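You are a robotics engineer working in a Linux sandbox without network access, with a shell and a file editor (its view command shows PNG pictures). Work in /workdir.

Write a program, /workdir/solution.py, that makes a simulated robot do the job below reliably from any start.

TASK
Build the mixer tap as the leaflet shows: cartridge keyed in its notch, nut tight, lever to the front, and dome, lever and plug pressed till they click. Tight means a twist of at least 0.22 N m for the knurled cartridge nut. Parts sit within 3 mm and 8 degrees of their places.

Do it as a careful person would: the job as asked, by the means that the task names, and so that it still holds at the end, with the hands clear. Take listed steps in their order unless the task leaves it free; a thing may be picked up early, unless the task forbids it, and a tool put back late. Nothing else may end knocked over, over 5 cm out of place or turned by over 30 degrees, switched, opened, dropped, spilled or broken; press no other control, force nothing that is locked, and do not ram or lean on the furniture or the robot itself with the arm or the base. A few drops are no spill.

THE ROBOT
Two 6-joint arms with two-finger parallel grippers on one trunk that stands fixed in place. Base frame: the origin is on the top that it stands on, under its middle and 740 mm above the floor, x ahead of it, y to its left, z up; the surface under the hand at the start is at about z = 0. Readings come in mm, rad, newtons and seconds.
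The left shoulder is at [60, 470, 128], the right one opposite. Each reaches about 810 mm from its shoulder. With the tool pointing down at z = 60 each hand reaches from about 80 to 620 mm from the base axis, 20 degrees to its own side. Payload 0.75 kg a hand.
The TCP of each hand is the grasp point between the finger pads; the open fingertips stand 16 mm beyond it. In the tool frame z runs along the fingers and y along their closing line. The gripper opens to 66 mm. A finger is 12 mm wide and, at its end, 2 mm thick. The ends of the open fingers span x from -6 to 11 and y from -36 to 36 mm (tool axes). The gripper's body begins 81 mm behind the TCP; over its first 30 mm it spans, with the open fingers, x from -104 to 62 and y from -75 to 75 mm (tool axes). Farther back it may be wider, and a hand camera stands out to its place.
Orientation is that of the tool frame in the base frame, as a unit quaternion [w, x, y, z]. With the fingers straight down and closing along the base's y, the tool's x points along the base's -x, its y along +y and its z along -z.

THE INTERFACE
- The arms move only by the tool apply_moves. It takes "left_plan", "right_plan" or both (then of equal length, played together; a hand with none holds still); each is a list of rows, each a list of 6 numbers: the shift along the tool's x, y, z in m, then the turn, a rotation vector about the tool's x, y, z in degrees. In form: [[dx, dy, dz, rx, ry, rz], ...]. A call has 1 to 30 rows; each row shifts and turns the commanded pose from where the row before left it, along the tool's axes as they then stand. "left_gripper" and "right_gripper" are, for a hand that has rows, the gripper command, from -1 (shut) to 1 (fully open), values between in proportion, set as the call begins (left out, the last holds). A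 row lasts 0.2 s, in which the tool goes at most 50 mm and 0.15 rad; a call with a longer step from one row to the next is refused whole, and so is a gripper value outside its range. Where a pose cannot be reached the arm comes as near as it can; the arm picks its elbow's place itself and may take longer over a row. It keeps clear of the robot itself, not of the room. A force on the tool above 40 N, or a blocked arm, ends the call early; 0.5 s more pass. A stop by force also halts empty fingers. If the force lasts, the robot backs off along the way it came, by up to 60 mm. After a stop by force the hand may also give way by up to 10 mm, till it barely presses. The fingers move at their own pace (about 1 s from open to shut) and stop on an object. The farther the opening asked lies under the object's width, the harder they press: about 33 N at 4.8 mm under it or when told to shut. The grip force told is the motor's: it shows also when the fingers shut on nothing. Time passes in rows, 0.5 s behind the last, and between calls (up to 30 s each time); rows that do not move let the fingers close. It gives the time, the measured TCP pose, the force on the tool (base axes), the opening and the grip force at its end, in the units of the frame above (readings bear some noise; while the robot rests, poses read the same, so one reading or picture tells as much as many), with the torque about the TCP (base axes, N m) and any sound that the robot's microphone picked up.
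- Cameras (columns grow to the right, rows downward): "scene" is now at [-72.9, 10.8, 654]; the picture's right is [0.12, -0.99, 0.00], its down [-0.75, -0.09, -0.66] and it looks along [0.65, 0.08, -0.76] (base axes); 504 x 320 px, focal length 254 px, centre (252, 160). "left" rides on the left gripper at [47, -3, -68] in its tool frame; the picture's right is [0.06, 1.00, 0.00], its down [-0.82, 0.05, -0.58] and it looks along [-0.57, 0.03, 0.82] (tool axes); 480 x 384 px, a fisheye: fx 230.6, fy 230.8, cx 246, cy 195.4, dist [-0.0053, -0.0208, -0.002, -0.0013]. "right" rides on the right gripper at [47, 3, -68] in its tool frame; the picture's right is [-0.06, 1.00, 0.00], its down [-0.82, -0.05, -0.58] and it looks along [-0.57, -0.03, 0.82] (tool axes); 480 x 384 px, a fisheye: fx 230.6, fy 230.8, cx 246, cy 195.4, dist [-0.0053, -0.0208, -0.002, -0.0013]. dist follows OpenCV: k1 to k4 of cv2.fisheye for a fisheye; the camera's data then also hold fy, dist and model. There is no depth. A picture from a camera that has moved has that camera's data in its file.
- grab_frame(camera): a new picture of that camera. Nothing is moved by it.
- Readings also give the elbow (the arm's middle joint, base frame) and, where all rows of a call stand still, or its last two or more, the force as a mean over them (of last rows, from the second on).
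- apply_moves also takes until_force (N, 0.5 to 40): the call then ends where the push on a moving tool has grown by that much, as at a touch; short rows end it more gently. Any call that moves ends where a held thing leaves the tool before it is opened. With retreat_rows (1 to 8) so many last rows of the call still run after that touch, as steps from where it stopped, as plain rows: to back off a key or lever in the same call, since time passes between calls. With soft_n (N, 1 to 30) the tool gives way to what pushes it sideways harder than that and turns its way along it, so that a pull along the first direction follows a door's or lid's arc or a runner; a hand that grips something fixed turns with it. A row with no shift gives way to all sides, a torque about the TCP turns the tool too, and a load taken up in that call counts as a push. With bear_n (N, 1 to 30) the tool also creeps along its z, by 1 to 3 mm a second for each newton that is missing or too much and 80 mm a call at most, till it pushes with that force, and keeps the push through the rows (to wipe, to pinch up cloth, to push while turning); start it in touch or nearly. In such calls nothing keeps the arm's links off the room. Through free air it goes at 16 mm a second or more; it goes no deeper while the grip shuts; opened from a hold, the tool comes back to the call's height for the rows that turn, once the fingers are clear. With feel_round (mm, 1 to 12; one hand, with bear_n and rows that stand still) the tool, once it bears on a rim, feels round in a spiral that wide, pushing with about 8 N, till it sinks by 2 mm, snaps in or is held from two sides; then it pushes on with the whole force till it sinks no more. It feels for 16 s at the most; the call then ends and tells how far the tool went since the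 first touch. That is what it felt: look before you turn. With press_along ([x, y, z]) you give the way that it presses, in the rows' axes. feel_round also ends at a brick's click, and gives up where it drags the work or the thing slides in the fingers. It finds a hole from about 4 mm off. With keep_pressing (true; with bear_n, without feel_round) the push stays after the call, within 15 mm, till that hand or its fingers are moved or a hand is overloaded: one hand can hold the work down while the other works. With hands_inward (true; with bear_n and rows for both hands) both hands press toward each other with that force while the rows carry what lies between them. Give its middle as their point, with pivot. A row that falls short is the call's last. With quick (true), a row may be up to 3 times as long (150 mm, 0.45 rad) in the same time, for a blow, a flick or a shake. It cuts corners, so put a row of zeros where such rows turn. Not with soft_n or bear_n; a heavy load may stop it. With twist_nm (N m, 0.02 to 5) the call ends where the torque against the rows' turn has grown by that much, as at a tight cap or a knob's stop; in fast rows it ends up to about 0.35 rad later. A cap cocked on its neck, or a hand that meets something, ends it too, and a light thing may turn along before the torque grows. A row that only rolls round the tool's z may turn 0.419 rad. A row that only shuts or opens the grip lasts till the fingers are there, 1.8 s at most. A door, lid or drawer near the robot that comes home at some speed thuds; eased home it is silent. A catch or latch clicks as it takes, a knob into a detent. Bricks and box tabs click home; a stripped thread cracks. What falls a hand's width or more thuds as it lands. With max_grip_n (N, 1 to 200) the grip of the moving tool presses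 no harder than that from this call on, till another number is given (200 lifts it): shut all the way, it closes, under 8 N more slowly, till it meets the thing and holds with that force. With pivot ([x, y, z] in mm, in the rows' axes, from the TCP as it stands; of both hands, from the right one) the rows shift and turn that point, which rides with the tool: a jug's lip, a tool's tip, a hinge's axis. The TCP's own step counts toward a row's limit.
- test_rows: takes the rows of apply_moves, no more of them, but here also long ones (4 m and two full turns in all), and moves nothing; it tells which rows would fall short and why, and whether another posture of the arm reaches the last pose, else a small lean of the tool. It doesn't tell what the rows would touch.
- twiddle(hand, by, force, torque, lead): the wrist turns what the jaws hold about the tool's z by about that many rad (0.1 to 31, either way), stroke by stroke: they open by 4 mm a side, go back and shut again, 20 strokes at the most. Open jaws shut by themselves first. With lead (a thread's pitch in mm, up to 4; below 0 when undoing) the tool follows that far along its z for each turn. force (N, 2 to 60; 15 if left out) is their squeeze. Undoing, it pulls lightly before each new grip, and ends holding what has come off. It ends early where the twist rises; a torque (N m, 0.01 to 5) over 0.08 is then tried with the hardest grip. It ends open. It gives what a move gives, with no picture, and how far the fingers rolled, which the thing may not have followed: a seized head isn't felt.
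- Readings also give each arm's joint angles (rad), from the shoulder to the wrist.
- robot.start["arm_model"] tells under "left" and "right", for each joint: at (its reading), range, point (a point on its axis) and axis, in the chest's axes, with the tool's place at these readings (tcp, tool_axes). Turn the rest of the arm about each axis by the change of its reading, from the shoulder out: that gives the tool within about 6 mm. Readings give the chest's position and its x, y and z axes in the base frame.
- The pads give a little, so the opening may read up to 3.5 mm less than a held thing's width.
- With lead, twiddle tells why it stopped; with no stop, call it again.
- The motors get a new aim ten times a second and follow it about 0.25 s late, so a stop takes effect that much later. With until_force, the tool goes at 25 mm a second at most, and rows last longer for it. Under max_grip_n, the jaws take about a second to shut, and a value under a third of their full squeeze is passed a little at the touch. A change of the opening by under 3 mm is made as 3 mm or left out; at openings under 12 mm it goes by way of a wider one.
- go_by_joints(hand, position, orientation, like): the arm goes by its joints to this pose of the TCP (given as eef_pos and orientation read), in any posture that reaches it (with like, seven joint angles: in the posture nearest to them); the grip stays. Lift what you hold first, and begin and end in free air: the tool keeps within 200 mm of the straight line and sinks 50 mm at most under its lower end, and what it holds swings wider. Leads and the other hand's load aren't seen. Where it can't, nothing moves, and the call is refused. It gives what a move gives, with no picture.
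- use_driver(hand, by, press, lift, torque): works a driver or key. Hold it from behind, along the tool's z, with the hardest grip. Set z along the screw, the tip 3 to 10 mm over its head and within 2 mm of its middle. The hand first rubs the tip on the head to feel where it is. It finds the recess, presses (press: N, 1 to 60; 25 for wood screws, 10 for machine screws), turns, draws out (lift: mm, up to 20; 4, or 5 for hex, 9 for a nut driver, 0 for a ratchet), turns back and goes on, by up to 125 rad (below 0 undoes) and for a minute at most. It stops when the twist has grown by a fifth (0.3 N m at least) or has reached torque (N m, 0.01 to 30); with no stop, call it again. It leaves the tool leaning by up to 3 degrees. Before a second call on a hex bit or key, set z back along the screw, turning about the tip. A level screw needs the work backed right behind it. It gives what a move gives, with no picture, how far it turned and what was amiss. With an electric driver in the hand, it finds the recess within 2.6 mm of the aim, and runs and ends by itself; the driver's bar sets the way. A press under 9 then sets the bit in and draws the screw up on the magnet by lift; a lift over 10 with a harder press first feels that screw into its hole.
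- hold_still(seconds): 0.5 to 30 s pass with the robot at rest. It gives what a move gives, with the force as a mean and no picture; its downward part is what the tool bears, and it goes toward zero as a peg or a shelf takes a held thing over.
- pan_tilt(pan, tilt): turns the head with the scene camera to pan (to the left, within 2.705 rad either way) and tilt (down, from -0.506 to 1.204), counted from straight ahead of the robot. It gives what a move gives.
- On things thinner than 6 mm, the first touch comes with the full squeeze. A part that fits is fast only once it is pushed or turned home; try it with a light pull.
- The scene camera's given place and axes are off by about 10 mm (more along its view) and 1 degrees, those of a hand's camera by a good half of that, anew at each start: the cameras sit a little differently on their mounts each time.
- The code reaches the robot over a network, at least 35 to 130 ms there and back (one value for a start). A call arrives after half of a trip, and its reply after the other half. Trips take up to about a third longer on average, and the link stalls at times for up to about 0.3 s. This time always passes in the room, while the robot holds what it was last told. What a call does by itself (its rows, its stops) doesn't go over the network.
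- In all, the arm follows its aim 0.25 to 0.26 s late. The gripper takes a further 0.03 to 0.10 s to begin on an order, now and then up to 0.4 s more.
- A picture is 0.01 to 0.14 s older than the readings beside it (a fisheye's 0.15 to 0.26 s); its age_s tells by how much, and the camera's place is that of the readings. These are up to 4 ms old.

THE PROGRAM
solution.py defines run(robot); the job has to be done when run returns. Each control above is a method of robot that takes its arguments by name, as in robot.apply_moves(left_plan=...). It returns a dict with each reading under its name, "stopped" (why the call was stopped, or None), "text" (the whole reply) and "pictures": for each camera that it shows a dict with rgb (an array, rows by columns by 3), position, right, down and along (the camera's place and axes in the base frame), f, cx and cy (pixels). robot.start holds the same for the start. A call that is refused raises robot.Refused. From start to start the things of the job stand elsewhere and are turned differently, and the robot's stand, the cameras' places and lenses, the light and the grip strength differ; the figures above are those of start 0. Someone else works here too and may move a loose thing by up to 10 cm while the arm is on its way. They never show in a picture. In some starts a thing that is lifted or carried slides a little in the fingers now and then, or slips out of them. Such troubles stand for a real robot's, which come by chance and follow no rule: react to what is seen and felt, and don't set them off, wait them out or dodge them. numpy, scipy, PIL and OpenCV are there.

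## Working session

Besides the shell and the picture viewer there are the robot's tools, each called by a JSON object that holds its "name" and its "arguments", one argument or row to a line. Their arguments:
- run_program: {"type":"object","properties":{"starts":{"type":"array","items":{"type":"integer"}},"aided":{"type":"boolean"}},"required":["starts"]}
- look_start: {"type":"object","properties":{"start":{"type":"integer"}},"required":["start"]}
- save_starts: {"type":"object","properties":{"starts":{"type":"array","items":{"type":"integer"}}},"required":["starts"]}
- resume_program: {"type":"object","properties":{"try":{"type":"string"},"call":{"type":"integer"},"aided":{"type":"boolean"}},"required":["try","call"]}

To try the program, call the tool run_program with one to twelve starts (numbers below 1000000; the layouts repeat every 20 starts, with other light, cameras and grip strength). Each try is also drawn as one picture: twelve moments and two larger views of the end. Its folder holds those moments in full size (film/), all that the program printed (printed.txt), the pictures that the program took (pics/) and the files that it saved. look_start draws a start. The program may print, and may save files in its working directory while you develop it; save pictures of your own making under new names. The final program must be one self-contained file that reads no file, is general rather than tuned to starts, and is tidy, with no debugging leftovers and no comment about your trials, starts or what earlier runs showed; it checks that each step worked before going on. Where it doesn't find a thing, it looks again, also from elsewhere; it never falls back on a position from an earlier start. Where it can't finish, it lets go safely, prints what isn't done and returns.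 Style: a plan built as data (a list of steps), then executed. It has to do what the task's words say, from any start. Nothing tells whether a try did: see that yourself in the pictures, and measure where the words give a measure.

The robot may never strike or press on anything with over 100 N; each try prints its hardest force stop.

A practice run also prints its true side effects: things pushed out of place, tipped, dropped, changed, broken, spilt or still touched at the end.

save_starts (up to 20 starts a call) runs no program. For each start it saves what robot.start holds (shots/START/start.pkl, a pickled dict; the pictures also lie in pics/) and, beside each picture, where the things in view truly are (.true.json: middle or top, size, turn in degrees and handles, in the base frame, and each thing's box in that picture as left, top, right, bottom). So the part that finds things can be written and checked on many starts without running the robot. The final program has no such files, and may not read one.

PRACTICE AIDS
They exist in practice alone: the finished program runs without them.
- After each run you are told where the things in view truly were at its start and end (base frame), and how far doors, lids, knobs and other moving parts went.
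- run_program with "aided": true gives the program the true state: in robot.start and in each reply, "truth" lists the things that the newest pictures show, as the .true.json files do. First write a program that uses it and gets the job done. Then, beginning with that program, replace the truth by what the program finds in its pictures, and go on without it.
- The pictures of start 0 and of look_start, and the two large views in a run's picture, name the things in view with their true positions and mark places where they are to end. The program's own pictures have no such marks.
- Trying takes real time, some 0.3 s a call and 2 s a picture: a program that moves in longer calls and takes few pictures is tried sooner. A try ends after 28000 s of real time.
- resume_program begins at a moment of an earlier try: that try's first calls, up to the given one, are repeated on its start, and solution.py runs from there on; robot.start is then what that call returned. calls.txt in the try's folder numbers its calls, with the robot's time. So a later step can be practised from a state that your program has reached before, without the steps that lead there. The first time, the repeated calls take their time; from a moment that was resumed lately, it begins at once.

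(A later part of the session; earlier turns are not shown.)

```bash
cd /workdir; cat src/c_arm.py src/a_geom.py
```

```text
# ------------------------------------------------------------------ the arms

JOINTS = [0, 1, 3, 4, 5, 6]
OPEN = 66.0
SAFE_RANGES = [(0.6, 3.1), (-1.5, 1.5), (0.27, 2.2)]  # of the elbow and the wrist's first two joints
# How far (rad) a joint trails its command: by friction, and for each metre of the hand's
# lever about it by friction under load and by sag.
FRICTION = np.array([2.4, 6.3, 5.8, 2.8, 3.8, 2.8]) / 1000
LOAD_FRICTION = np.array([0.0, 26, 0, 0, 0, 0]) / 1000
SAG = np.array([0.0, 44, 21, 42, 25, 0]) / 1000
MOST_DRIFT = np.array([5.0, 5, 9, 1.5, 1.5, 1.5])
STIFFNESS = np.array([150.0, 190, 370, 55, 140, 20])  # N m per rad
# Outline of a finger as its camera sees it, in the tool frame with the hand shut.
FINGER = np.array([[-20.0, 5.2, -36.1], [-1.3, -0.1, 14.9], [8.55, 0.35, 16.1], [15.5, 18.05, -21.1]])
FINGER_ROOT = np.array([[25.0, 20, -30], [30, 45, -35], [30, 120, -40], [20, 120, -100],
                        [-45, 60, -110], [-38, 9, -85]])
# Scatter of the errors of an arm: joint zeros, its stand, the camera's mount, and the rest.
ARM_ERRORS = np.r_[1.5, 1.5, 1.5, 3, 3, 3, 15, 15, 2, [0.8] * 3, [0.3] * 3, [0.35] * 3, [0.12] * 3]
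CREEP = np.r_[np.zeros(6), 0.15, 0.15, np.zeros(13)]  # of the loose board, from one look to the next


def finger_points(points, width):
    return [(points + [0, width / 2, 0]) * [1, side, 1] for side in (1, -1)]


def finger_outline(width):
    """The edges of both fingers in the tool frame."""
    edges = []
    for corners in finger_points(FINGER, width):
        for a, b, count in zip(corners, corners[1:], (24, 5, 20)):
            across = np.cross(b - a, [47, 0, -68] - a) * -np.sign(corners[0, 1])
            edges.append(line(a, b, unit(across), LIGHTER, count))
    return np.vstack(edges)


class Arm:
    """One arm: kinematics, calibration against the board, and friction-aware moves."""

    def __init__(self, robot, side):
        self.robot, self.side = robot, side
        model, chest = robot.start["arm_model"][side], np.array(robot.start["chest position"])
        self.rest = np.array(model["at"])[JOINTS]
        self.limits = np.array(model["range"])[JOINTS] + [0.08, -0.08]
        self.limits[2:5] = np.clip(self.limits[2:5], *np.transpose(SAFE_RANGES)[..., None])
        self.pivots = np.array(model["point"])[JOINTS] + chest
        self.axes = unit(np.array(model["axis"])[JOINTS])
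        left, _, right = np.linalg.svd(np.array(model["tool_axes"]).T)
        self.tool_at_rest = pose(model["tcp"] + chest, left @ right)
        self.from_base = np.eye(4)
        self.errors = np.zeros(len(ARM_ERRORS))
        self.doubt()
        self.snaps, self.load, self.lost, self.astray = 0, None, False, False
        self.read(robot.start)
        self.mount = inverse(self.chain(self.joints)[0]) @ View(robot.start["pictures"][side]).camera
        self.command = self.joints.copy()
        self.drift, self.drive = np.zeros(6), np.zeros(6)

    # -- kinematics

    def chain(self, joints):
        """The tool's pose in the base frame by the motors, and its Jacobian (mm, degrees)."""
        T, pivots, axes = np.eye(4), [], []
        for pivot, axis, angle in zip(self.pivots, self.axes, joints - self.rest):
            pivots.append(carry(T, pivot))
            axes.append(T[:3, :3] @ axis)
            turn = rotation(axis * np.degrees(angle))
            T = T @ pose(pivot - turn @ pivot, turn)
        T, axes = T @ self.tool_at_rest, np.array(axes)
        return T, np.vstack([np.cross(axes, T[:3, 3] - pivots).T, np.degrees(axes).T])

    def tool(self, joints=None, errors=None):
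        """Where the tool truly is."""
        joints = self.joints if joints is None else joints
        errors = self.errors if errors is None else errors
        T = self.from_base @ self.chain(joints + np.radians(errors[:6]))[0]
        return nudged(T, errors[15:] + np.r_[errors[6:9], 0, 0, 0])

    def camera(self, errors=None):
        errors = self.errors if errors is None else errors
        return self.tool(errors=errors) @ nudged(self.mount, errors[9:15])

    def solve(self, target, roll=None):
        """Joint readings that bring the tool to target, or None. The elbow is up; the
        wrist's roll is the one nearest to roll."""
        shifted = nudged(target, -self.errors[15:] - np.r_[self.errors[6:9], 0, 0, 0])
        goal = inverse(self.from_base) @ shifted
        shoulder, elbow, wrist = self.pivots[[1, 2, 4]]
        centre = carry(goal, carry(inverse(self.tool_at_rest), wrist))
        upper, fore, distance = np.linalg.norm([elbow - shoulder, wrist - elbow, centre - shoulder], axis=1)
        if not abs(upper - fore) + 50 < distance < upper + fore - 2:
            return None

        def angle(axis, a, b):
            a, b = a - axis * (a @ axis), b - axis * (b @ axis)
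            return np.arctan2(np.cross(a, b) @ axis, a @ b)

        def turn(joint, by):
            return rotation(self.axes[joint] * np.degrees(by))

        bend = np.arccos((distance ** 2 - upper ** 2 - fore ** 2) / (2 * upper * fore))
        step = np.zeros(6)
        step[0] = angle(self.axes[0], wrist - shoulder, centre - shoulder)
        step[2] = bend - angle(self.axes[2], elbow - shoulder, wrist - elbow)
        folded = elbow - shoulder + turn(2, step[2]) @ (wrist - elbow)
        step[1] = angle(self.axes[1], folded, turn(0, -step[0]) @ (centre - shoulder))
        rest = (turn(0, step[0]) @ turn(1, step[1]) @ turn(2, step[2])).T @ goal[:3, :3] \
            @ self.tool_at_rest[:3, :3].T
        pointing = rest @ self.axes[5]
        step[3] = angle(self.axes[3], self.axes[5], pointing)
        step[4] = angle(self.axes[4], self.axes[5], turn(3, -step[3]) @ pointing)
        step[5] = angle(self.axes[5], self.axes[4], turn(4, -step[4]) @ turn(3, -step[3]) @ rest @ self.axes[4])
        joints = self.rest + step
        T, slope = self.chain(joints)
        joints += np.linalg.solve(slope, difference(goal, T)) - np.radians(self.errors[:6])
        joints[5] = np.radians(wrap(np.degrees(joints[5] - (roll or 0)))) + (roll or 0)
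        return joints if self.leeway(joints) > 0 else None

    def leeway(self, joints):
        return min(*(joints - self.limits[:, 0]), *(self.limits[:, 1] - joints))

    def reaches(self, *targets):
        """Whether the tool gets to these poses with some leeway."""
        return all(joints is not None and self.leeway(joints) > 0.05 for joints in map(self.solve, targets))

    # -- readings

    def read(self, reply):
        """Take in a reply. The tool's place is read more finely than the joints are."""
        joints = np.array(reply[self.side + "_joint angles"])[JOINTS]
        T, slope = self.chain(joints)
        slope, miss = slope[:3], reply[self.side + "_eef_pos"] - T[:3, 3]
        self.joints = joints + np.linalg.solve(slope.T @ slope + 200 ** 2 * np.eye(6), slope.T @ miss)
        self.width = reply[self.side + "_width"]
        force = reply.get(self.side + "_mean force", reply[self.side + "_ft_force"])
        self.force = self.from_base[:3, :3] @ force
        self.listen(reply)
        self.reply = reply

    def listen(self, reply):
        self.snaps += any(line.startswith("heard") and "snap" in line for line in reply["text"].splitlines())

    # -- moving

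    def play(self, commands, rests=0, **options):
        """Send the motors through a list of joint commands. Tells whether all were played."""
        rows, ends = [], []
        for goal in commands:
            start = ends[-1] if ends else self.command
            speeds = np.array([self.chain(joints)[1] @ (goal - start) for joints in np.linspace(start, goal, 5)])
            shift, turn = np.linalg.norm(speeds.reshape(-1, 2, 3), axis=-1).max(0)
            count = int(max(shift / 34, turn / 7.3, np.abs(goal - start).max() / 0.125)) + 1
            for joints in np.linspace(start, goal, count + 1)[1:]:
                before = self.chain(ends[-1] if ends else self.command)[0]
                row = inverse(before) @ self.chain(joints)[0]
                rows.append([*(row[:3, 3] / 1000), *rotation_vector(row[:3, :3])])
                ends.append(joints)
        rows += [[0.0] * 6] * rests
        ends += [ends[-1] if ends else self.command] * rests
        for first in range(0, len(rows), 30):
            batch = [[float(v) for v in row] for row in rows[first:first + 30]]
            self.read(self.robot.apply_moves(**{self.side + "_plan": batch}, **options))
            if self.reply["stopped"] or "measured one" in self.reply["text"]:
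                self.command, self.astray = self.joints.copy(), True
                if self.load is not None and "left the tool" in self.reply["text"]:
                    self.lost = True
                    raise Trouble(f"the {self.load.name} has slipped out of the hand")
                return False
            self.command = ends[first + len(batch) - 1]
        return True

    def command_for(self, joints, motion):
        """The command under which the arm, moving that way, comes to rest at joints."""
        slope = self.chain(joints)[1]
        lever = slope[2] / 1000
        self.drive = np.clip(motion / 0.0012 + 0.7 * self.drive * (LOAD_FRICTION > 0), -1, 1)
        friction = self.drive * (FRICTION + LOAD_FRICTION * np.abs(lever))
        return joints + friction + SAG * lever + np.linalg.solve(slope, self.drift)

    def spare_shoulder(self, joints):
        """The shoulder is imprecise when it reverses: let the others make up for a small step."""
        step = joints[1] - self.joints[1]
        if abs(step) > 0.006 or step * self.drive[1] > 0:
            return joints
        slope = self.chain(joints)[1] * np.array([[1, 1, 1, 0.5, 0.5, 0.5]]).T
        others = np.linalg.lstsq(np.delete(slope, 1, 1), slope[:, 1] * step, rcond=None)[0]
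        return joints + np.insert(others, 1, -step)

    def follow(self, path, free=True, **options):
        """Move through a list of joint readings. In free air, what is missed at the end
        corrects the next commands."""
        if len(path) == 1:
            path = [self.spare_shoulder(path[0])]
        goal, commands = self.chain(path[-1])[0], []
        self.drift *= 0.4 + 0.6 * np.exp(-np.linalg.norm(goal[:3, 3] - self.chain(self.joints)[0][:3, 3]) / 60)
        for before, joints in zip([self.joints, *path], path):
            motion = joints - before
            if np.abs(motion).max() > (0.15 if commands else 0.03):
                commands.append(self.command_for(before + 0.2 * motion, motion))
            commands.append(self.command_for(joints, motion))
        if not self.play(commands, rests=1, **options):
            return False
        if free:
            miss = difference(goal, self.chain(self.joints)[0])
            self.drift = np.clip(self.drift + 0.7 * miss, -MOST_DRIFT, MOST_DRIFT)
        return True

    def line_to(self, target):
        """Joint readings along the straight way to target."""
        start, path = self.tool(), [self.joints]
        step = difference(target, start)
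        count = int(max(np.linalg.norm(step[:3]) / 20, np.linalg.norm(step[3:]) / 6)) + 1
        for k in range(count):
            joints = self.solve(nudged(start, step * (k + 1) / count), path[-1][5])
            if joints is not None:
                path.append(joints)
        if joints is None:
            raise Trouble("a pose is out of reach")
        return path[1:]

    def go(self, target, within=None, **options):
        """Move straight to target; with within, correct till the tool is that near (mm)."""
        for _ in range(5):
            if not self.follow(self.line_to(target), **options):
                return False
            miss = difference(target, self.tool())
            if within is None or np.linalg.norm(miss * [1, 1, 0.7, 0.7, 0.7, 0.3]) < within:
                break
        return True

    def push(self, target, force, point):
        """Head for target while pushing straight down through point with force (N)."""
        joints = self.line_to(target)[-1]
        T, slope = self.chain(joints)
        lever = self.from_base[:3, :3].T @ (point - target[:3, 3])
        sinking = -(slope[2] + np.cross(np.radians(slope[3:]).T, lever)[:, 2]) / 1000
        goal = self.command_for(joints, joints - self.joints) + force * sinking / STIFFNESS
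        return self.play(np.linspace(self.command, goal, 3)[1:], rests=2)

    def anchor(self):
        """Rows are steps from the commanded pose, which a stop leaves unknown: set it anew."""
        self.drift, self.drive, self.astray = np.zeros(6), np.zeros(6), False
        self.command = self.command_for(self.joints, np.zeros(6))
        T = self.chain(self.command)[0]
        turn = np.radians(rotation_vector(T[:3, :3]))
        half = np.linalg.norm(turn) / 2
        self.read(self.robot.go_by_joints(
            hand=self.side, position=T[:3, 3].tolist(), like=list(self.reply[self.side + "_joint angles"]),
            orientation=np.r_[np.cos(half), np.sin(half) * unit(turn)].tolist()))

    def set_grip(self, width, **options):
        self.play([], rests=1, **{self.side + "_gripper": float(np.clip(2 * width / OPEN - 1, -1, 1))}, **options)

    # -- seeing

    def snap(self):
        """A picture from the hand's camera with the fingers masked out."""
        reply = self.robot.grab_frame(camera=self.side)
        self.listen(reply)
        view = View(reply["pictures"][self.side])
        view.camera = self.camera()
        to_camera = inverse(nudged(self.mount, self.errors[9:15]))
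        for corners in finger_points(np.vstack([FINGER, FINGER_ROOT]), self.width):
            border = np.linspace(corners, np.roll(corners, -1, 0), 12, axis=1).reshape(-1, 3)
            border = [view.pixels(carry(to_camera, border)).round().astype(np.int32)]
            cv2.fillPoly(view.clear, border, 0)
            cv2.polylines(view.clear, border, True, 0, 5)
        return view

    def find_mount(self, pictures):
        """Find the camera's true place on the hand from (picture, opening) pairs."""
        spread, total = np.diag([5.0, 5, 5, 0.5, 0.5, 0.5]) ** 2, np.zeros(6)
        for number, (picture, width) in enumerate(pictures):
            view, fingers = View(picture), finger_outline(width)

            def outline_at(step):
                return placed(inverse(nudged(self.mount, total + step)), fingers)

            start = np.zeros(6)
            if number == 0:
                shifts = grid(*[span(16, 1.6)] * 3)
                points = outline_at(start)[:, :3] - (shifts @ self.mount[:3, :3])[:, None]
                places, normals = view.pixels(points), view.project(outline_at(start))[1]
                dark = cv2.GaussianBlur((view.rgb.mean(2) < 75).astype(np.float32), (0, 0), 2)
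                contrast = pick(dark, places - 3 * normals) - pick(dark, places + 3 * normals)
                start[:3] = shifts[contrast.mean(1).argmax()]
            fit = fit_edges([(view, view.clear, outline_at)], spread, (6, 4, 3, 2, 2), start, noise=0.4)
            if fit.share < 0.5:
                raise Trouble(f"the {self.side} camera does not see its fingers")
            total, spread = total + fit.values, fit.spread
        self.mount = nudged(self.mount, total)

    def doubt(self):
        """Seek the board widely at the next look, and learn the arm's errors afresh."""
        self.spread, self.last_look = np.diag(ARM_ERRORS ** 2), None

    def register(self, view, outline, solids):
        """Fit the camera's pose to an outline of known things and learn the arm's errors."""
        here = self.tool()
        if self.last_look is not None:
            keep = np.exp(-np.linalg.norm(difference(here, self.last_look) * [1, 1, 1, 3, 3, 2]) / 150)
            fade = np.r_[np.ones(15), np.full(6, keep)]
            self.errors = self.errors * fade
            renewed = (1 - fade ** 2 * 0.97 ** (fade < 1)) * ARM_ERRORS ** 2 + CREEP ** 2
            self.spread = self.spread * np.outer(fade, fade) + np.diag(renewed)
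        expected = view.camera = self.camera()
        _, slope = slopes(lambda step: difference(self.camera(self.errors + step), expected), len(self.errors))
        spread = slope @ self.spread @ slope.T

        def outline_at(step):
            return placed(inverse(nudged(expected, step)), outline)

        start = np.zeros(6)
        if self.last_look is None:
            turns = np.pad(grid(*[span(10, 1.7)] * 3), ((0, 0), (3, 0)))
            support = view.rate(np.array([outline_at(turn)[::2] for turn in turns]), 4, view.clear)
            fits = [fit_edges([(view, view.clear, outline_at)], spread, (16, 12, 8, 6, 4, 3, 2), turn)
                    for turn in [start, *turns[np.argsort(-support)[:12]]]]
            start = max(fits, key=lambda fit: fit.hits).values
            view.camera = nudged(expected, start)
        scatter = np.sqrt(np.trace(spread[:3, :3]) + 12 * np.trace(spread[3:, 3:]))
        reaches = (8, 6, 4, 3, 2, 2) if scatter > 3 else (4, 3, 2, 2)
        fit = fit_edges([(view, view.without(solids), outline_at)], spread, reaches, start, noise=1.5)
        if fit.share < 0.35 or fit.hits < (60 if self.last_look is None else 12):
            view.camera = expected
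            return False
        gain = self.spread @ slope.T @ np.linalg.inv(spread)
        self.errors = self.errors + gain @ fit.values
        self.spread = self.spread - gain @ (spread - fit.spread) @ gain.T
        self.last_look, view.camera = here, self.camera()
        view.fit_info = fit  #dev
        return True
from collections import namedtuple
from contextlib import suppress
from itertools import product
from operator import itemgetter

import cv2
import numpy as np

UP = np.array([0.0, 0.0, 1.0])
BY_SCORE = itemgetter(0)


class Trouble(Exception):
    """A step did not work out as planned."""


class Stuck(Trouble):
    """A part is on the tap but does not go home."""


# ------------------------------------------------------------------ geometry
# Poses are 4 x 4 matrices in mm. Unless said otherwise they are given in the board
# frame: origin on the table under the tap body, x to the back, y to the left, z up.

def unit(v):
    return v / (np.linalg.norm(v, axis=-1, keepdims=True) + 1e-12)


def wrap(degrees):
    return (degrees + 180) % 360 - 180


def rotation(degrees):
    return cv2.Rodrigues(np.radians(np.asarray(degrees, float)))[0]


def rotation_vector(R):
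    skew = np.array([R[2, 1] - R[1, 2], R[0, 2] - R[2, 0], R[1, 0] - R[0, 1]]) / 2
    sine, cosine = np.linalg.norm(skew), (np.trace(R) - 1) / 2
    if cosine < -0.99:
        return np.degrees(cv2.Rodrigues(np.ascontiguousarray(R))[0].ravel())
    return unit(skew) * np.degrees(np.arctan2(sine, cosine))


def pose(place=(0, 0, 0), turn=(0, 0, 0)):
    T = np.eye(4)
    T[:3, :3] = turn if np.ndim(turn) == 2 else rotation(turn)
    T[:3, 3] = place
    return T


def upright(x, y, z, yaw=0.0):
    return pose((x, y, z), (0, 0, yaw))


def hand_pose(place, yaw, lean):
    """Fingers down and leaning towards yaw, the way that the hand's camera looks."""
    return pose(place, rotation((0, 0, yaw)) @ rotation((0, -lean, 0)) @ np.diag([-1.0, 1, -1]))


def inverse(T):
    return pose(-T[:3, :3].T @ T[:3, 3], T[:3, :3].T)


def carry(T, points):
    """Points moved by a pose, or by each of an array of poses."""
    shift = T[:3, 3] if T.ndim == 2 else T[:, None, :3, 3]
    return np.asarray(points, float) @ np.swapaxes(T[..., :3, :3], -1, -2) + shift


def nudged(T, step):
    """T shifted by step[:3] (mm) and turned about its own origin by step[3:] (degrees)."""
    return pose(T[:3, 3] + step[:3], rotation(step[3:]) @ T[:3, :3])


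def raised(T, height):
    return pose(T[:3, 3] + UP * height, T[:3, :3])


def drawn_back(tool, distance):
    """The tool moved upwards as far as it can without a shift along its closing line."""
    return pose(tool[:3, 3] + distance * unit(UP - tool[:3, 1] * tool[2, 1]), tool[:3, :3])


def angle_between(a, b):
    return np.degrees(np.arccos(np.clip(a @ b, -1, 1)))


def turned_towards(a, b, degrees):
    """The rotation that turns the direction a that far towards b."""
    return rotation(unit(np.cross(a, b) + [1e-9, 0, 0]) * degrees)


def difference(A, B):
    """The step that nudges B into A."""
    return np.r_[A[:3, 3] - B[:3, 3], rotation_vector(A[:3, :3] @ B[:3, :3].T)]


def yaw_of(T):
    return np.degrees(np.arctan2(T[1, 0], T[0, 0]))


def tilt_of(T):
    return angle_between(T[:3, 2], UP)


def heading(degrees):
    a = np.radians(degrees)
    return np.stack([np.cos(a), np.sin(a), 0 * a], -1)


def grid(*axes):
    return np.stack(np.meshgrid(*axes, indexing="ij"), -1).reshape(-1, len(axes))


def span(half, step):
    return np.arange(-(half // step), half // step + 1) * step


def slopes(function, size):
    """Value and Jacobian at zero of a function of a vector."""
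    value = function(np.zeros(size))
    return value, np.stack([function(1e-3 * e) - value for e in np.eye(size)], -1) / 1e-3
```

```bash
cd /workdir; cat src/e_kinds.py src/d_parts.py
```

```text
# A part's frame has its origin under the middle of its hub, z up, and x towards its key,
# tube or handle. A bar runs between two (x, z) points; width and height are halves.
Bar = namedtuple("Bar", "start end width height square")


class Shape:
    """A part's form: a profile of (radius, height) corners, listed anticlockwise and turned
    about z, and bars in the plane y = 0. change tells how colour changes at its contour;
    the profile's sides whose numbers are in tinted have the colour tint; droop is how far it
    tips towards its front when it stands on the ground."""

    def __init__(self, profile, change, tint, tinted, bars=(), droop=0):
        self.profile, self.change, self.tint, self.bars = np.array(profile, float), change, tint, bars
        self.radius, self.height = self.profile.max(0)
        self.middle, self.pace = UP * self.height / 2, max(self.radius, self.height / 2, 15) / 6
        self.flips = [np.eye(4), pose(2 * self.middle, (180, 0, 0))][:1 + (len(profile) == 4)]
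        self.round = all(bar.end[0] < 1.5 * self.radius for bar in bars)
        self.down = rotation((0, -droop, 0)) @ -UP
        self.safe_tilt = (0.55 if self.round else 0.4) * np.degrees(np.arctan2(self.profile[1, 0], 0.55 * self.height))
        self.filled = np.zeros((440, 200), np.uint8)
        cv2.fillPoly(self.filled, [np.round(4 * self.profile + [0, 20]).astype(np.int32)], 1)
        self.filled = cv2.erode(self.filled, np.ones((3, 3)))
        following = np.roll(self.profile, -1, 0)
        normals = unit((following - self.profile) @ [[0, -1], [1, 0]])
        self.rims, self.faces, self.walls = [], [], []
        for side, (corner, end) in enumerate(zip(self.profile, following)):
            before, after = normals[side - 1], normals[side]
            around = heading(np.arange(0.0, 360, 10 if corner[0] > 15 else 15))
            if corner[0] > 0 and before @ after < 0.97:
                self.rims += [[r * out + z * UP for r, z in (corner, before, after)] for out in around]
            if side in tinted:
                self.faces += [[r * out + z * UP for r, z in ((corner + end) / 2, after)] for out in around[::2]]
            if after[0] > 0.99 and end[1] - corner[1] > 4:
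                self.walls.append(((corner[0] + end[0]) / 2, corner[1] + 1, end[1] - 1))
        self.rims, self.faces = np.array(self.rims), np.array(self.faces)
        corners = cv2.convexHull(np.float32([*profile, (0, 0), (0, self.height)]))[:, 0]
        self.hulls = [np.vstack([radius * heading(np.arange(0.0, 360, 15)) + z * UP for radius, z in corners if radius])]
        for bar in bars:
            a, b, axes = self.bar_frame(bar)
            section = heading(np.arange(0.0, 360, 45))[:, :2] @ axes * 1.1
            ends = np.linspace(a, b, int(abs(b[0] - a[0]) / 16) + 2)
            self.hulls += [np.vstack([first + section, second + section]) for first, second in zip(ends, ends[1:])]

    @staticmethod
    def bar_frame(bar):
        a, b = (np.array([x, 0.0, z]) for x, z in (bar.start, bar.end))
        return a, b, np.array([[0, bar.width, 0], bar.height * unit(np.cross(b - a, [0, 1, 0]))])

    def bar_gap(self, points):
        """How far points stay from the bars."""
        gap = np.inf
        for bar in self.bars:
            a, b, _ = self.bar_frame(bar)
            along = np.clip((points - a) @ (b - a) / ((b - a) @ (b - a)), 0, 1)
            gap = min(gap, np.linalg.norm(points - a - np.outer(along, b - a), axis=1).min() - bar.width)
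        return gap

    def holds(self, points, bars=True):
        """Which points lie within the part."""
        rows = np.clip(4 * points[..., 2] + 20.5, 0, 439).astype(int)
        inside = self.filled[rows, np.minimum(4 * np.hypot(points[..., 0], points[..., 1]) + 0.5, 199).astype(int)] > 0
        for bar in self.bars if bars else ():
            a, b, axes = self.bar_frame(bar)
            local = (points - a) @ np.linalg.inv(np.vstack([b - a, axes]))
            inside |= (np.abs(local[..., 0] - 0.5) < 0.5) & ((local[..., 1:] ** 2).sum(-1) < 0.85)
        return inside

    def in_sight(self, points, eye, bars=True):
        """Which points the part does not hide from eye."""
        rays = points[:, None] + unit(eye - points)[:, None] * np.r_[1.5:30:1.5, 30:170:4][:, None]
        return ~self.holds(rays, bars).any(1)

    def outline(self, eye, bars=True):
        points, before, after = self.rims.transpose(1, 0, 2)
        facing = np.array([(normal * unit(eye - points)).sum(1) > 0.05 for normal in (before, after)])
        outer = (facing[0] != facing[1]) & (((before + after) * points)[:, :2].sum(1) > 0)
        edges = [np.hstack([points, unit(np.cross(UP, points)), unit(before + after),
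                            np.outer(outer, self.change)])[facing.any(0)]]
        edges += [sides(radius, low, high, self.change, int(high - low) // 5 + 1, eye) for radius, low, high in self.walls]
        for bar in self.bars if bars else ():
            a, b, axes = self.bar_frame(bar)
            across = unit(np.cross(b - a, eye - a))
            reach = (np.sign if bar.square else unit)(axes @ across) @ axes
            edges += [line(a + way * reach, b + way * reach, way * across, CHANGED, int(np.linalg.norm(b - a) / 6) + 3)
                      for way in (1, -1)]
        edges = np.vstack(edges)
        return edges[self.in_sight(edges[:, :3], eye, bars)]

    def surface(self, eye, up):
        """Points on the tinted faces that eye sees well. Chrome counts where it mirrors the ceiling."""
        points, normals = self.faces.transpose(1, 0, 2)
        towards = unit(eye - points)
        facing = (normals * towards).sum(1)
        true_colour = (2 * facing * (normals @ up) - towards @ up > 0.2) | (self.tint is not CHROME)
        return points[(facing > 0.3) & true_colour & self.in_sight(points, eye)]


# Bounds of brightness, redness and greenness, as logarithms against the board's wood.
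BLACK = [(-4, -0.25), (-0.7, 0.05), (-0.15, 0.15)]
WHITE = [(-0.15, 2), (-0.6, -0.08), (-0.1, 0.1)]
CHROME = [(-0.9, 2), (-0.6, -0.1), (-0.1, 0.1)]
BLUE = [(-3, 1), (-4, -0.45), (-0.5, 0.7)]
BRASS = [(-2, 1), (-0.1, 4), (0.06, 1.5)]
RED = [(-2, 1), (0.1, 4), (-1.5, -0.12)]
SHAPES = {
    "body": Shape([(0, 0), (21, 0), (20.8, 99.8), (17.9, 99.6), (17.9, 68), (0, 68)], CHANGED, BRASS, (1,)),
    "black ring": Shape([(22.25, 0), (28.5, 0), (28.5, 12), (22.25, 12)], LIGHTER, BLACK, (0, 1, 2)),
    "white ring": Shape([(21.9, 0), (28.4, 0), (28.4, 6), (21.9, 6)], BESIDE_WHITE, WHITE, (0, 2)),
    "spout": Shape([(21.9, 0), (28.6, 0), (28.6, 50), (21.9, 50)], CHANGED, CHROME, (0, 1, 2),
                   [Bar((30, 24.1), (146, 68.5), 10.2, 10.2, False), Bar((158.4, 53), (158.4, 85), 11.7, 11.7, False)], 20),
    "cartridge": Shape([(0, 0.3), (17, 0.3), (17, 40), (12, 40), (12, 55), (4.9, 55), (4.9, 69), (0, 69)],
                       CHANGED, BLUE, (1, 2), [Bar((18.7, 17), (18.7, 38.5), 3.3, 2.1, True)]),
    "nut": Shape([(21.5, 0), (24.45, 0), (24.7, 18.9), (12.5, 19.2), (12.5, 16), (21.5, 16)], COOLER, BRASS, (1, 2, 4)),
    "dome": Shape([(26, 0), (28.8, 0), (29.05, 36), (26, 42), (13.3, 46.1), (13.3, 40), (26, 38)], CHANGED, CHROME, (1, 3)),
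    "lever": Shape([(6, 0), (20.8, 0), (20.7, 23.9), (7.4, 23.2), (7.4, 17.7), (0, 17.7), (0, 14), (6, 14)],
                   CHANGED, CHROME, (0, 1, 2), [Bar((22, 18.1), (95, 32.7), 6.8, 3.7, True)]),
    "plug": Shape([(0, 0), (6.2, 0), (6.6, 6), (8.85, 6), (8.85, 11.8), (7, 14), (0, 14)],
                  -REDDER, RED, (0, 1, 3, 5)),
}


class Part:
    """A part of the tap and what is known of its pose."""

    def __init__(self, name, where, fitted=False):
        self.name, self.shape, self.pose, self.fitted = name, SHAPES[name], where, fitted
        self.in_hand = None

    def hulls(self, where=None):
        return [carry(self.pose if where is None else where, hull) for hull in self.shape.hulls]

    def middle(self):
        return carry(self.pose, self.shape.middle)

    def solids(self):
        """Upright cylinders that hold the part."""
        middles = [(hull.min(0) + hull.max(0))[:2] / 2 for hull in self.hulls()]
        return np.array([[*middle, 0, 0, np.linalg.norm(hull[:, :2] - middle, axis=1).max(), hull[:, 2].min(), hull[:, 2].max()]
                         for middle, hull in zip(middles, self.hulls())])


# ------------------------------------------------------------------ finding parts

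# A sight is a view, the mask of its pixels to use, and the parts that may stand in the way.
Sight = namedtuple("Sight", "view clear hiders")
Find = namedtuple("Find", "merit pose share hits")
JITTERS = np.random.default_rng(0).normal(size=(120, 6))


def eye_for(view, T):
    return carry(inverse(T), view.camera[:3, 3])


def unhidden(sight, T, samples):
    """The samples, given in the frame T, that no other part hides."""
    for part in sight.hiders:
        points = carry(inverse(part.pose) @ T, samples[:, :3])
        samples = samples[part.shape.in_sight(points, eye_for(sight.view, part.pose))]
    return samples


def refit(sights, shape, guess, spread, reaches=(4, 3, 2, 2), start=None, bars=True):
    """Fit a part's outline to pictures, near a guess. Gives its pose and the fit."""
    first = guess if start is None else nudged(guess, start)

    def prepared(sight):
        outline = unhidden(sight, first, shape.outline(eye_for(sight.view, first), bars))
        to_camera = inverse(sight.view.camera)
        return sight.view, sight.clear, lambda step: placed(to_camera @ nudged(guess, step), outline)

    fit = fit_edges([prepared(sight) for sight in sights], spread, reaches, start)
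    return nudged(guess, fit.values), fit


def tint_share(sights, shape, poses):
    """For each of some neighbouring poses: the share of the part's faces that has its colour."""
    middle, right, seen = poses[len(poses) // 2], np.full(len(poses), 1.0), 2.0
    for sight in sights:
        faces = unhidden(sight, middle, shape.surface(eye_for(sight.view, middle), middle[2, :3]))
        places = sight.view.seen(carry(poses, faces))
        in_sight = pick(sight.clear, places) > 0.99
        tinted = sight.view.tinted(pick(sight.view.rgb, places), shape.tint) & in_sight
        right, seen = right + tinted.sum(1), seen + in_sight.sum(1) + 0.1 * len(faces)
    return right / seen


def support(sights, shape, poses, blur=2, bars=True):
    """For each of some neighbouring poses: how well the pictures' edges bear it out."""
    middle, total = poses[len(poses) // 2], 0
    for sight in sights:
        outline = unhidden(sight, middle, shape.outline(eye_for(sight.view, middle), bars))
        total += sight.view.rate(placed(inverse(sight.view.camera) @ poses, outline[::len(outline) // 70 + 1]),
                                 blur, sight.clear)
    return total / len(sights)


def shifted(T, shifts):
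    return T + np.pad(shifts[:, :, None], ((0, 0), (0, 1), (3, 0)))


def best_sights(sights, place, count):
    """The nearest sights that show the space around a place."""
    around = place + drum(25, 0, 25)[::3]
    worth = [pick(clear, view.seen(around)).mean() ** 2 / np.linalg.norm(view.camera[:3, 3] - place)
             for view, clear, _ in sights]
    return [sights[k] for k in np.argsort(worth)[::-1][:count] if worth[k] > 0.0008]


def judge(sights, shape, guess, spread, reaches=(4, 3, 2)):
    """Fit a part from a guess, and rate the outcome by the edges that it explains."""
    where, fit = refit(sights, shape, guess, spread, reaches)
    where, fit = refit(sights, shape, guess, spread, (3, 2), fit.values)
    return Find(fit.hits / (fit.hits / max(fit.share, 0.01) + 3), where, fit.share, fit.hits)


def track(sights, shape, guess, others, spread):
    """Find a part at its expected pose, or at one of some other poses close by."""
    best = judge(sights, shape, guess, spread, (7, 5, 3, 2))
    merits = support(sights, shape, others, 3)
    for _ in range(3):
        other = others[merits.argmax()]
        merits[np.abs(carry(others - other, shape.hulls[0][::6])).max((1, 2)) < 3] = -1
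        find = judge(sights, shape, other, spread, (6, 4, 3, 2))
        best = find if find.merit > 1.08 * best.merit else best
    return best


def sweep(sights, shape, start, poses, slack, bars=False):
    """For each of many poses near start: how well edges within slack (mm) run along its outline."""
    total, weights = np.zeros(len(poses)), 1.0
    for sight in sights:
        view, eye = sight.view, eye_for(sight.view, start)
        outline = unhidden(sight, start, shape.outline(eye, bars))
        outline, to_camera = outline[::len(outline) // 50 + 1], inverse(view.camera)
        x, y = view.project(placed(to_camera @ start, outline))[1].T
        places = view.pixels(carry(to_camera @ poses, outline[:, :3]).astype(np.float32))
        grain, in_sight = pick(view.grain(slack * view.focal[0] / np.linalg.norm(eye)), places), pick(sight.clear, places)
        total += ((grain[..., 0] * (x * x - y * y) + grain[..., 1] * 2 * x * y) * in_sight).sum(1)
        weights += in_sight.sum(1) + 0.2 * len(outline)
    return total / weights


def climb(sights, shape, guess, tilt):
    """A better guess close by, after its merit."""
    def moved(step):
        return pose(shape.middle + shape.pace * step[:3], step[3:] * [tilt, tilt, 0])

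    for scale in (0.6, 0.45, 0.3):
        poses = guess @ np.array([moved(step) for step in scale * JITTERS]) @ pose(-shape.middle)
        merits = sweep(sights, shape, guess, poses, 0.8 * scale * shape.pace)
        guess = guess @ moved(scale * JITTERS[np.argsort(-merits)[:5]].mean(0)) @ pose(-shape.middle)
    return merits.max() * (1 + tint_share(sights, shape, guess[None])[0]), guess


def find_bar(sights, shape, guess, reach=174):
    """The guess, turned by up to reach degrees to where the pictures show the part's tube or handle."""
    turns, options = np.array([upright(0, 0, 0, yaw) for yaw in span(6, 1.5)]), []
    for start in (guess @ upright(0, 0, 0, yaw) for yaw in np.arange(-reach, reach + 1, 12)):
        merits = sweep(sights, shape, start, start @ turns, 2, bars=True)
        options.append((merits.max() - (headroom(carry(start, shape.hulls[-1])) < -35), start @ turns[merits.argmax()]))
    return max(options, key=BY_SCORE)[1]


def find_key(sights, shape, guess):
    """The guess, turned to where the pictures show the outline of the cartridge's colourless key,
    or else to a side that none of them shows."""
    turns = np.array([upright(0, 0, 0, yaw) for yaw in range(0, 360, 3)])
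    edges, merits = np.vstack(placed(turns, box_edges([19, 0, 27.75], [1.8, 3.3, 10.75]))), 0.5 * turns[:, 0, 0]
    points, along, across, _ = np.hsplit(edges, 4)
    for view, clear, _ in sights:
        eye = eye_for(view, guess)
        rays, scale = unit(points - eye), view.focal[0] / np.linalg.norm(eye - shape.middle)
        contour = np.abs((across * rays).sum(1)) < np.abs((np.cross(along, across) * rays).sum(1))
        places, normals = view.project(placed(inverse(view.camera) @ guess, edges))
        inside, outside = (np.log((pick(view.rgb, places + way * max(0.9 * scale, 1) * normals) + 4) / view.white)
                           for way in (-1, 1))
        grey = np.exp(-(4 * (inside[:, 2] - inside[:, 0] - 0.2)) ** 2)
        step = np.minimum(4 * np.linalg.norm(outside - inside, axis=1), 1)
        weight = contour * shape.in_sight(points, eye, bars=False) * pick(clear, places) \
            * np.minimum(scale * np.linalg.norm(np.cross(along, rays), axis=1), 1.2)
        merits += ((grey * step - 0.33) * weight).reshape(len(turns), -1).sum(1)
    return guess @ turns[np.argmax(merits + np.roll(merits, 1) + np.roll(merits, -1))]


def settle(sights, shape, guess, tilt):
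    """Fit a part from a guess of its hub, and rate it by its edges, its colour and the ground."""
    spread, guesses = np.diag([3, 3, 3, 0.6 * tilt, 0.6 * tilt, 5]) ** 2, [guess]
    if shape.bars:
        guess = refit(sights, shape, guess, spread, (5, 4, 3, 2), bars=False)[0]
        guesses = [(find_key if shape.round else find_bar)(sights, shape, guess @ flip) for flip in shape.flips]
    find = max((judge(sights, shape, guess, spread, (5, 4, 3, 2)) for guess in guesses), key=BY_SCORE)
    afloat = np.interp(headroom(carry(find.pose, shape.hulls[0]), -3), [-10, -2], [0.3, 1])
    return find._replace(merit=find.merit * afloat * min(0.5 + tint_share(sights, shape, find.pose[None])[0], 1))


def search(sights, shape, starts, shifts, tilt, count):
    """Up to count parts of this shape, the likeliest first. Each lies at some shift from one
    of the start poses, and within about tilt degrees of it."""
    def near(where, number):
        return best_sights(sights, carry(where, shape.middle), number)

    guesses, finds, hub = [], [], [[0, 0, 0], [0, 0, shape.height], [0, 0, 2 * shape.radius]]
    for start in starts:
        close, poses = near(start, 3), shifted(start, shifts)
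        ground = ground_at(carry(start, shape.middle) + shifts, -shape.pace)
        sunk = carry(start, shape.hulls[0])[:, 2].min() + shifts[:, 2] < ground - 1.5 * shape.pace
        merits = sweep(close, shape, start, poses, 0.5 * shape.pace) - sunk
        top = np.argsort(-merits)[:12]
        merits = merits[top] * (1 + tint_share(close, shape, poses[top]))
        guesses.append((merits.max(), poses[top[merits.argmax()]]))
    guesses = [climb(near(guess, 4), shape, guess, tilt) for _, guess in sorted(guesses, key=BY_SCORE)[-8 * count:]]
    for _, guess in sorted(guesses, key=BY_SCORE, reverse=True):
        if len(finds) < count and all(np.abs(carry(find.pose - guess, hub)).max() > shape.pace for find in finds):
            finds += [settle(close, shape, guess, tilt) for close in [near(guess, 5)] if close]
    return sorted(finds, key=BY_SCORE, reverse=True)


def search_upright(sights, shape, tiles):
    return search(sights, shape, [pose(tile) for tile in tiles], grid(span(32, 4), span(32, 4), [0]), 3, 5)


def search_tumbled(sights, shape, middle, count):
    """Parts of this shape, turned any way, whose hub's middle lies near a place."""
    turns = [rotation(tilt * axis) for tilt in np.arange(0, 181 / len(shape.flips), 15)
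             for axis in heading(np.linspace(0, 360, 1 + int(23.5 * np.sin(np.radians(tilt))), endpoint=False))]
    return search(sights, shape, [pose(middle, turn) @ pose(-shape.middle) for turn in turns],
                  shape.pace * grid(span(3, 1), span(3, 1), span(4, 1)), 12, count)


def detail_at(sights, shape, places):
    """How much detail in a part's colour the pictures show around each of many places."""
    total, weights = 0.2 * np.log(0.01), 0.2
    for view, clear, _ in sights:
        edges = np.linalg.norm(cv2.morphologyEx(view.rgb, cv2.MORPH_GRADIENT, np.ones((3, 3))), axis=-1)
        tinted = cv2.morphologyEx(np.uint8(view.tinted(view.rgb, shape.tint)), cv2.MORPH_OPEN, np.ones((2, 2)))
        detail = cv2.GaussianBlur(np.clip(edges / 30 - 0.5, 0, 1), (0, 0), 2) * cv2.dilate(tinted, np.ones((3, 3)))
        detail, in_sight = (pick(cv2.GaussianBlur(image, (0, 0), 0.6 * shape.radius), view.seen(places))
                            for image in (detail * clear, clear))
        weight = in_sight ** 2 * (200 / np.linalg.norm(places - view.camera[:3, 3], axis=1)) ** 3
        total, weights = total + weight * np.log(0.01 + detail / (in_sight + 0.1)), weights + weight
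    return np.exp(total / weights)


# ------------------------------------------------------------------ the board and the parts

BOARD_TOP, PLATE_TOP, BODY_TOP, BODY_RADIUS = 12.0, 24.0, 124.0, 21.0


def ground_at(points, margin=1):
    """The height of the plate, the board or the table under points."""
    x, y, _ = points.T
    return np.select([np.maximum(abs(x) - 55, abs(y) - 65) < margin, np.maximum(abs(x - 55) - 130, abs(y) - 290) < margin],
                     [PLATE_TOP, BOARD_TOP], 0)


def headroom(points, margin=1):
    return (points[:, 2] - ground_at(points, margin)).min()


def board_outline(eye):
    """Edges of the board, the body's base plate and its white stripe, as seen from eye."""
    edges = []
    for x, way in ((-74.1, -1), (184.0, 1)):
        z = 0 if way * (eye[0] - x) > 0 else BOARD_TOP
        edges.append(line([x, -286, z], [x, 286, z], [way, 0, 0], COOLER, 70))
    for way in (1, -1):
        z = 0 if way * eye[1] > 290 else BOARD_TOP
        edges.append(line([-72, way * 289.2, z], [182, way * 289.2, z], [0, way, 0], COOLER, 30))
        z = BOARD_TOP if way * eye[1] > 65 else PLATE_TOP
        edges.append(line([-22, way * 64.2, z], [22, way * 64.2, z], [0, way, 0], WARMER, 12))
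        edges.append(line([-53.5, way * 50.2, PLATE_TOP], [-49, way * 50.2, PLATE_TOP], [0, way, 0], DARKER, 3))
    z = BOARD_TOP if eye[0] > 55 else PLATE_TOP
    edges.append(line([54.7, -33, z], [54.7, 33, z], [1, 0, 0], WARMER, 16))
    edges.append(line([-48.45, -48, PLATE_TOP], [-48.45, 48, PLATE_TOP], [1, 0, 0], DARKER, 24))
    if eye[0] < -55:
        edges.append(line([-54.2, -48, PLATE_TOP], [-54.2, 48, PLATE_TOP], [-1, 0, 0], DARKER, 24))
    return np.vstack(edges)


def find_board(view):
    """The board frame's pose in the base frame, from the scene camera, or None."""
    to_camera = inverse(view.camera)
    outline = board_outline(np.array([-300.0, 0, 600]))
    best = []
    for yaw in span(30, 3):
        turned = placed(to_camera @ upright(0, 0, 0, yaw), outline[::3])
        shifts = grid(np.arange(130.0, 480, 10), span(250, 10), [0])
        support = view.rate(turned + np.pad(shifts @ to_camera[:3, :3].T, ((0, 0), (0, 9)))[:, None], 2, view.clear)
        best.append((support.max(), upright(*shifts[support.argmax()], yaw)))
    fits = []
    for _, guess in sorted(best, key=BY_SCORE, reverse=True)[:3]:
        fit = fit_edges([(view, view.clear, lambda step: placed(to_camera @ nudged(guess, step), outline))],
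                        np.diag([20.0, 20, 15, 1, 1, 5]) ** 2, (6, 4, 3, 2))
        fits.append((fit.share, nudged(guess, fit.values)))
    share, board = max(fits, key=BY_SCORE)
    if share < 0.45:
        return None
    eye = view.camera[:3, 3]
    return upright(*(eye + (board[:3, 3] - eye) * eye[2] / (eye[2] - board[2, 3])), yaw_of(board))
```

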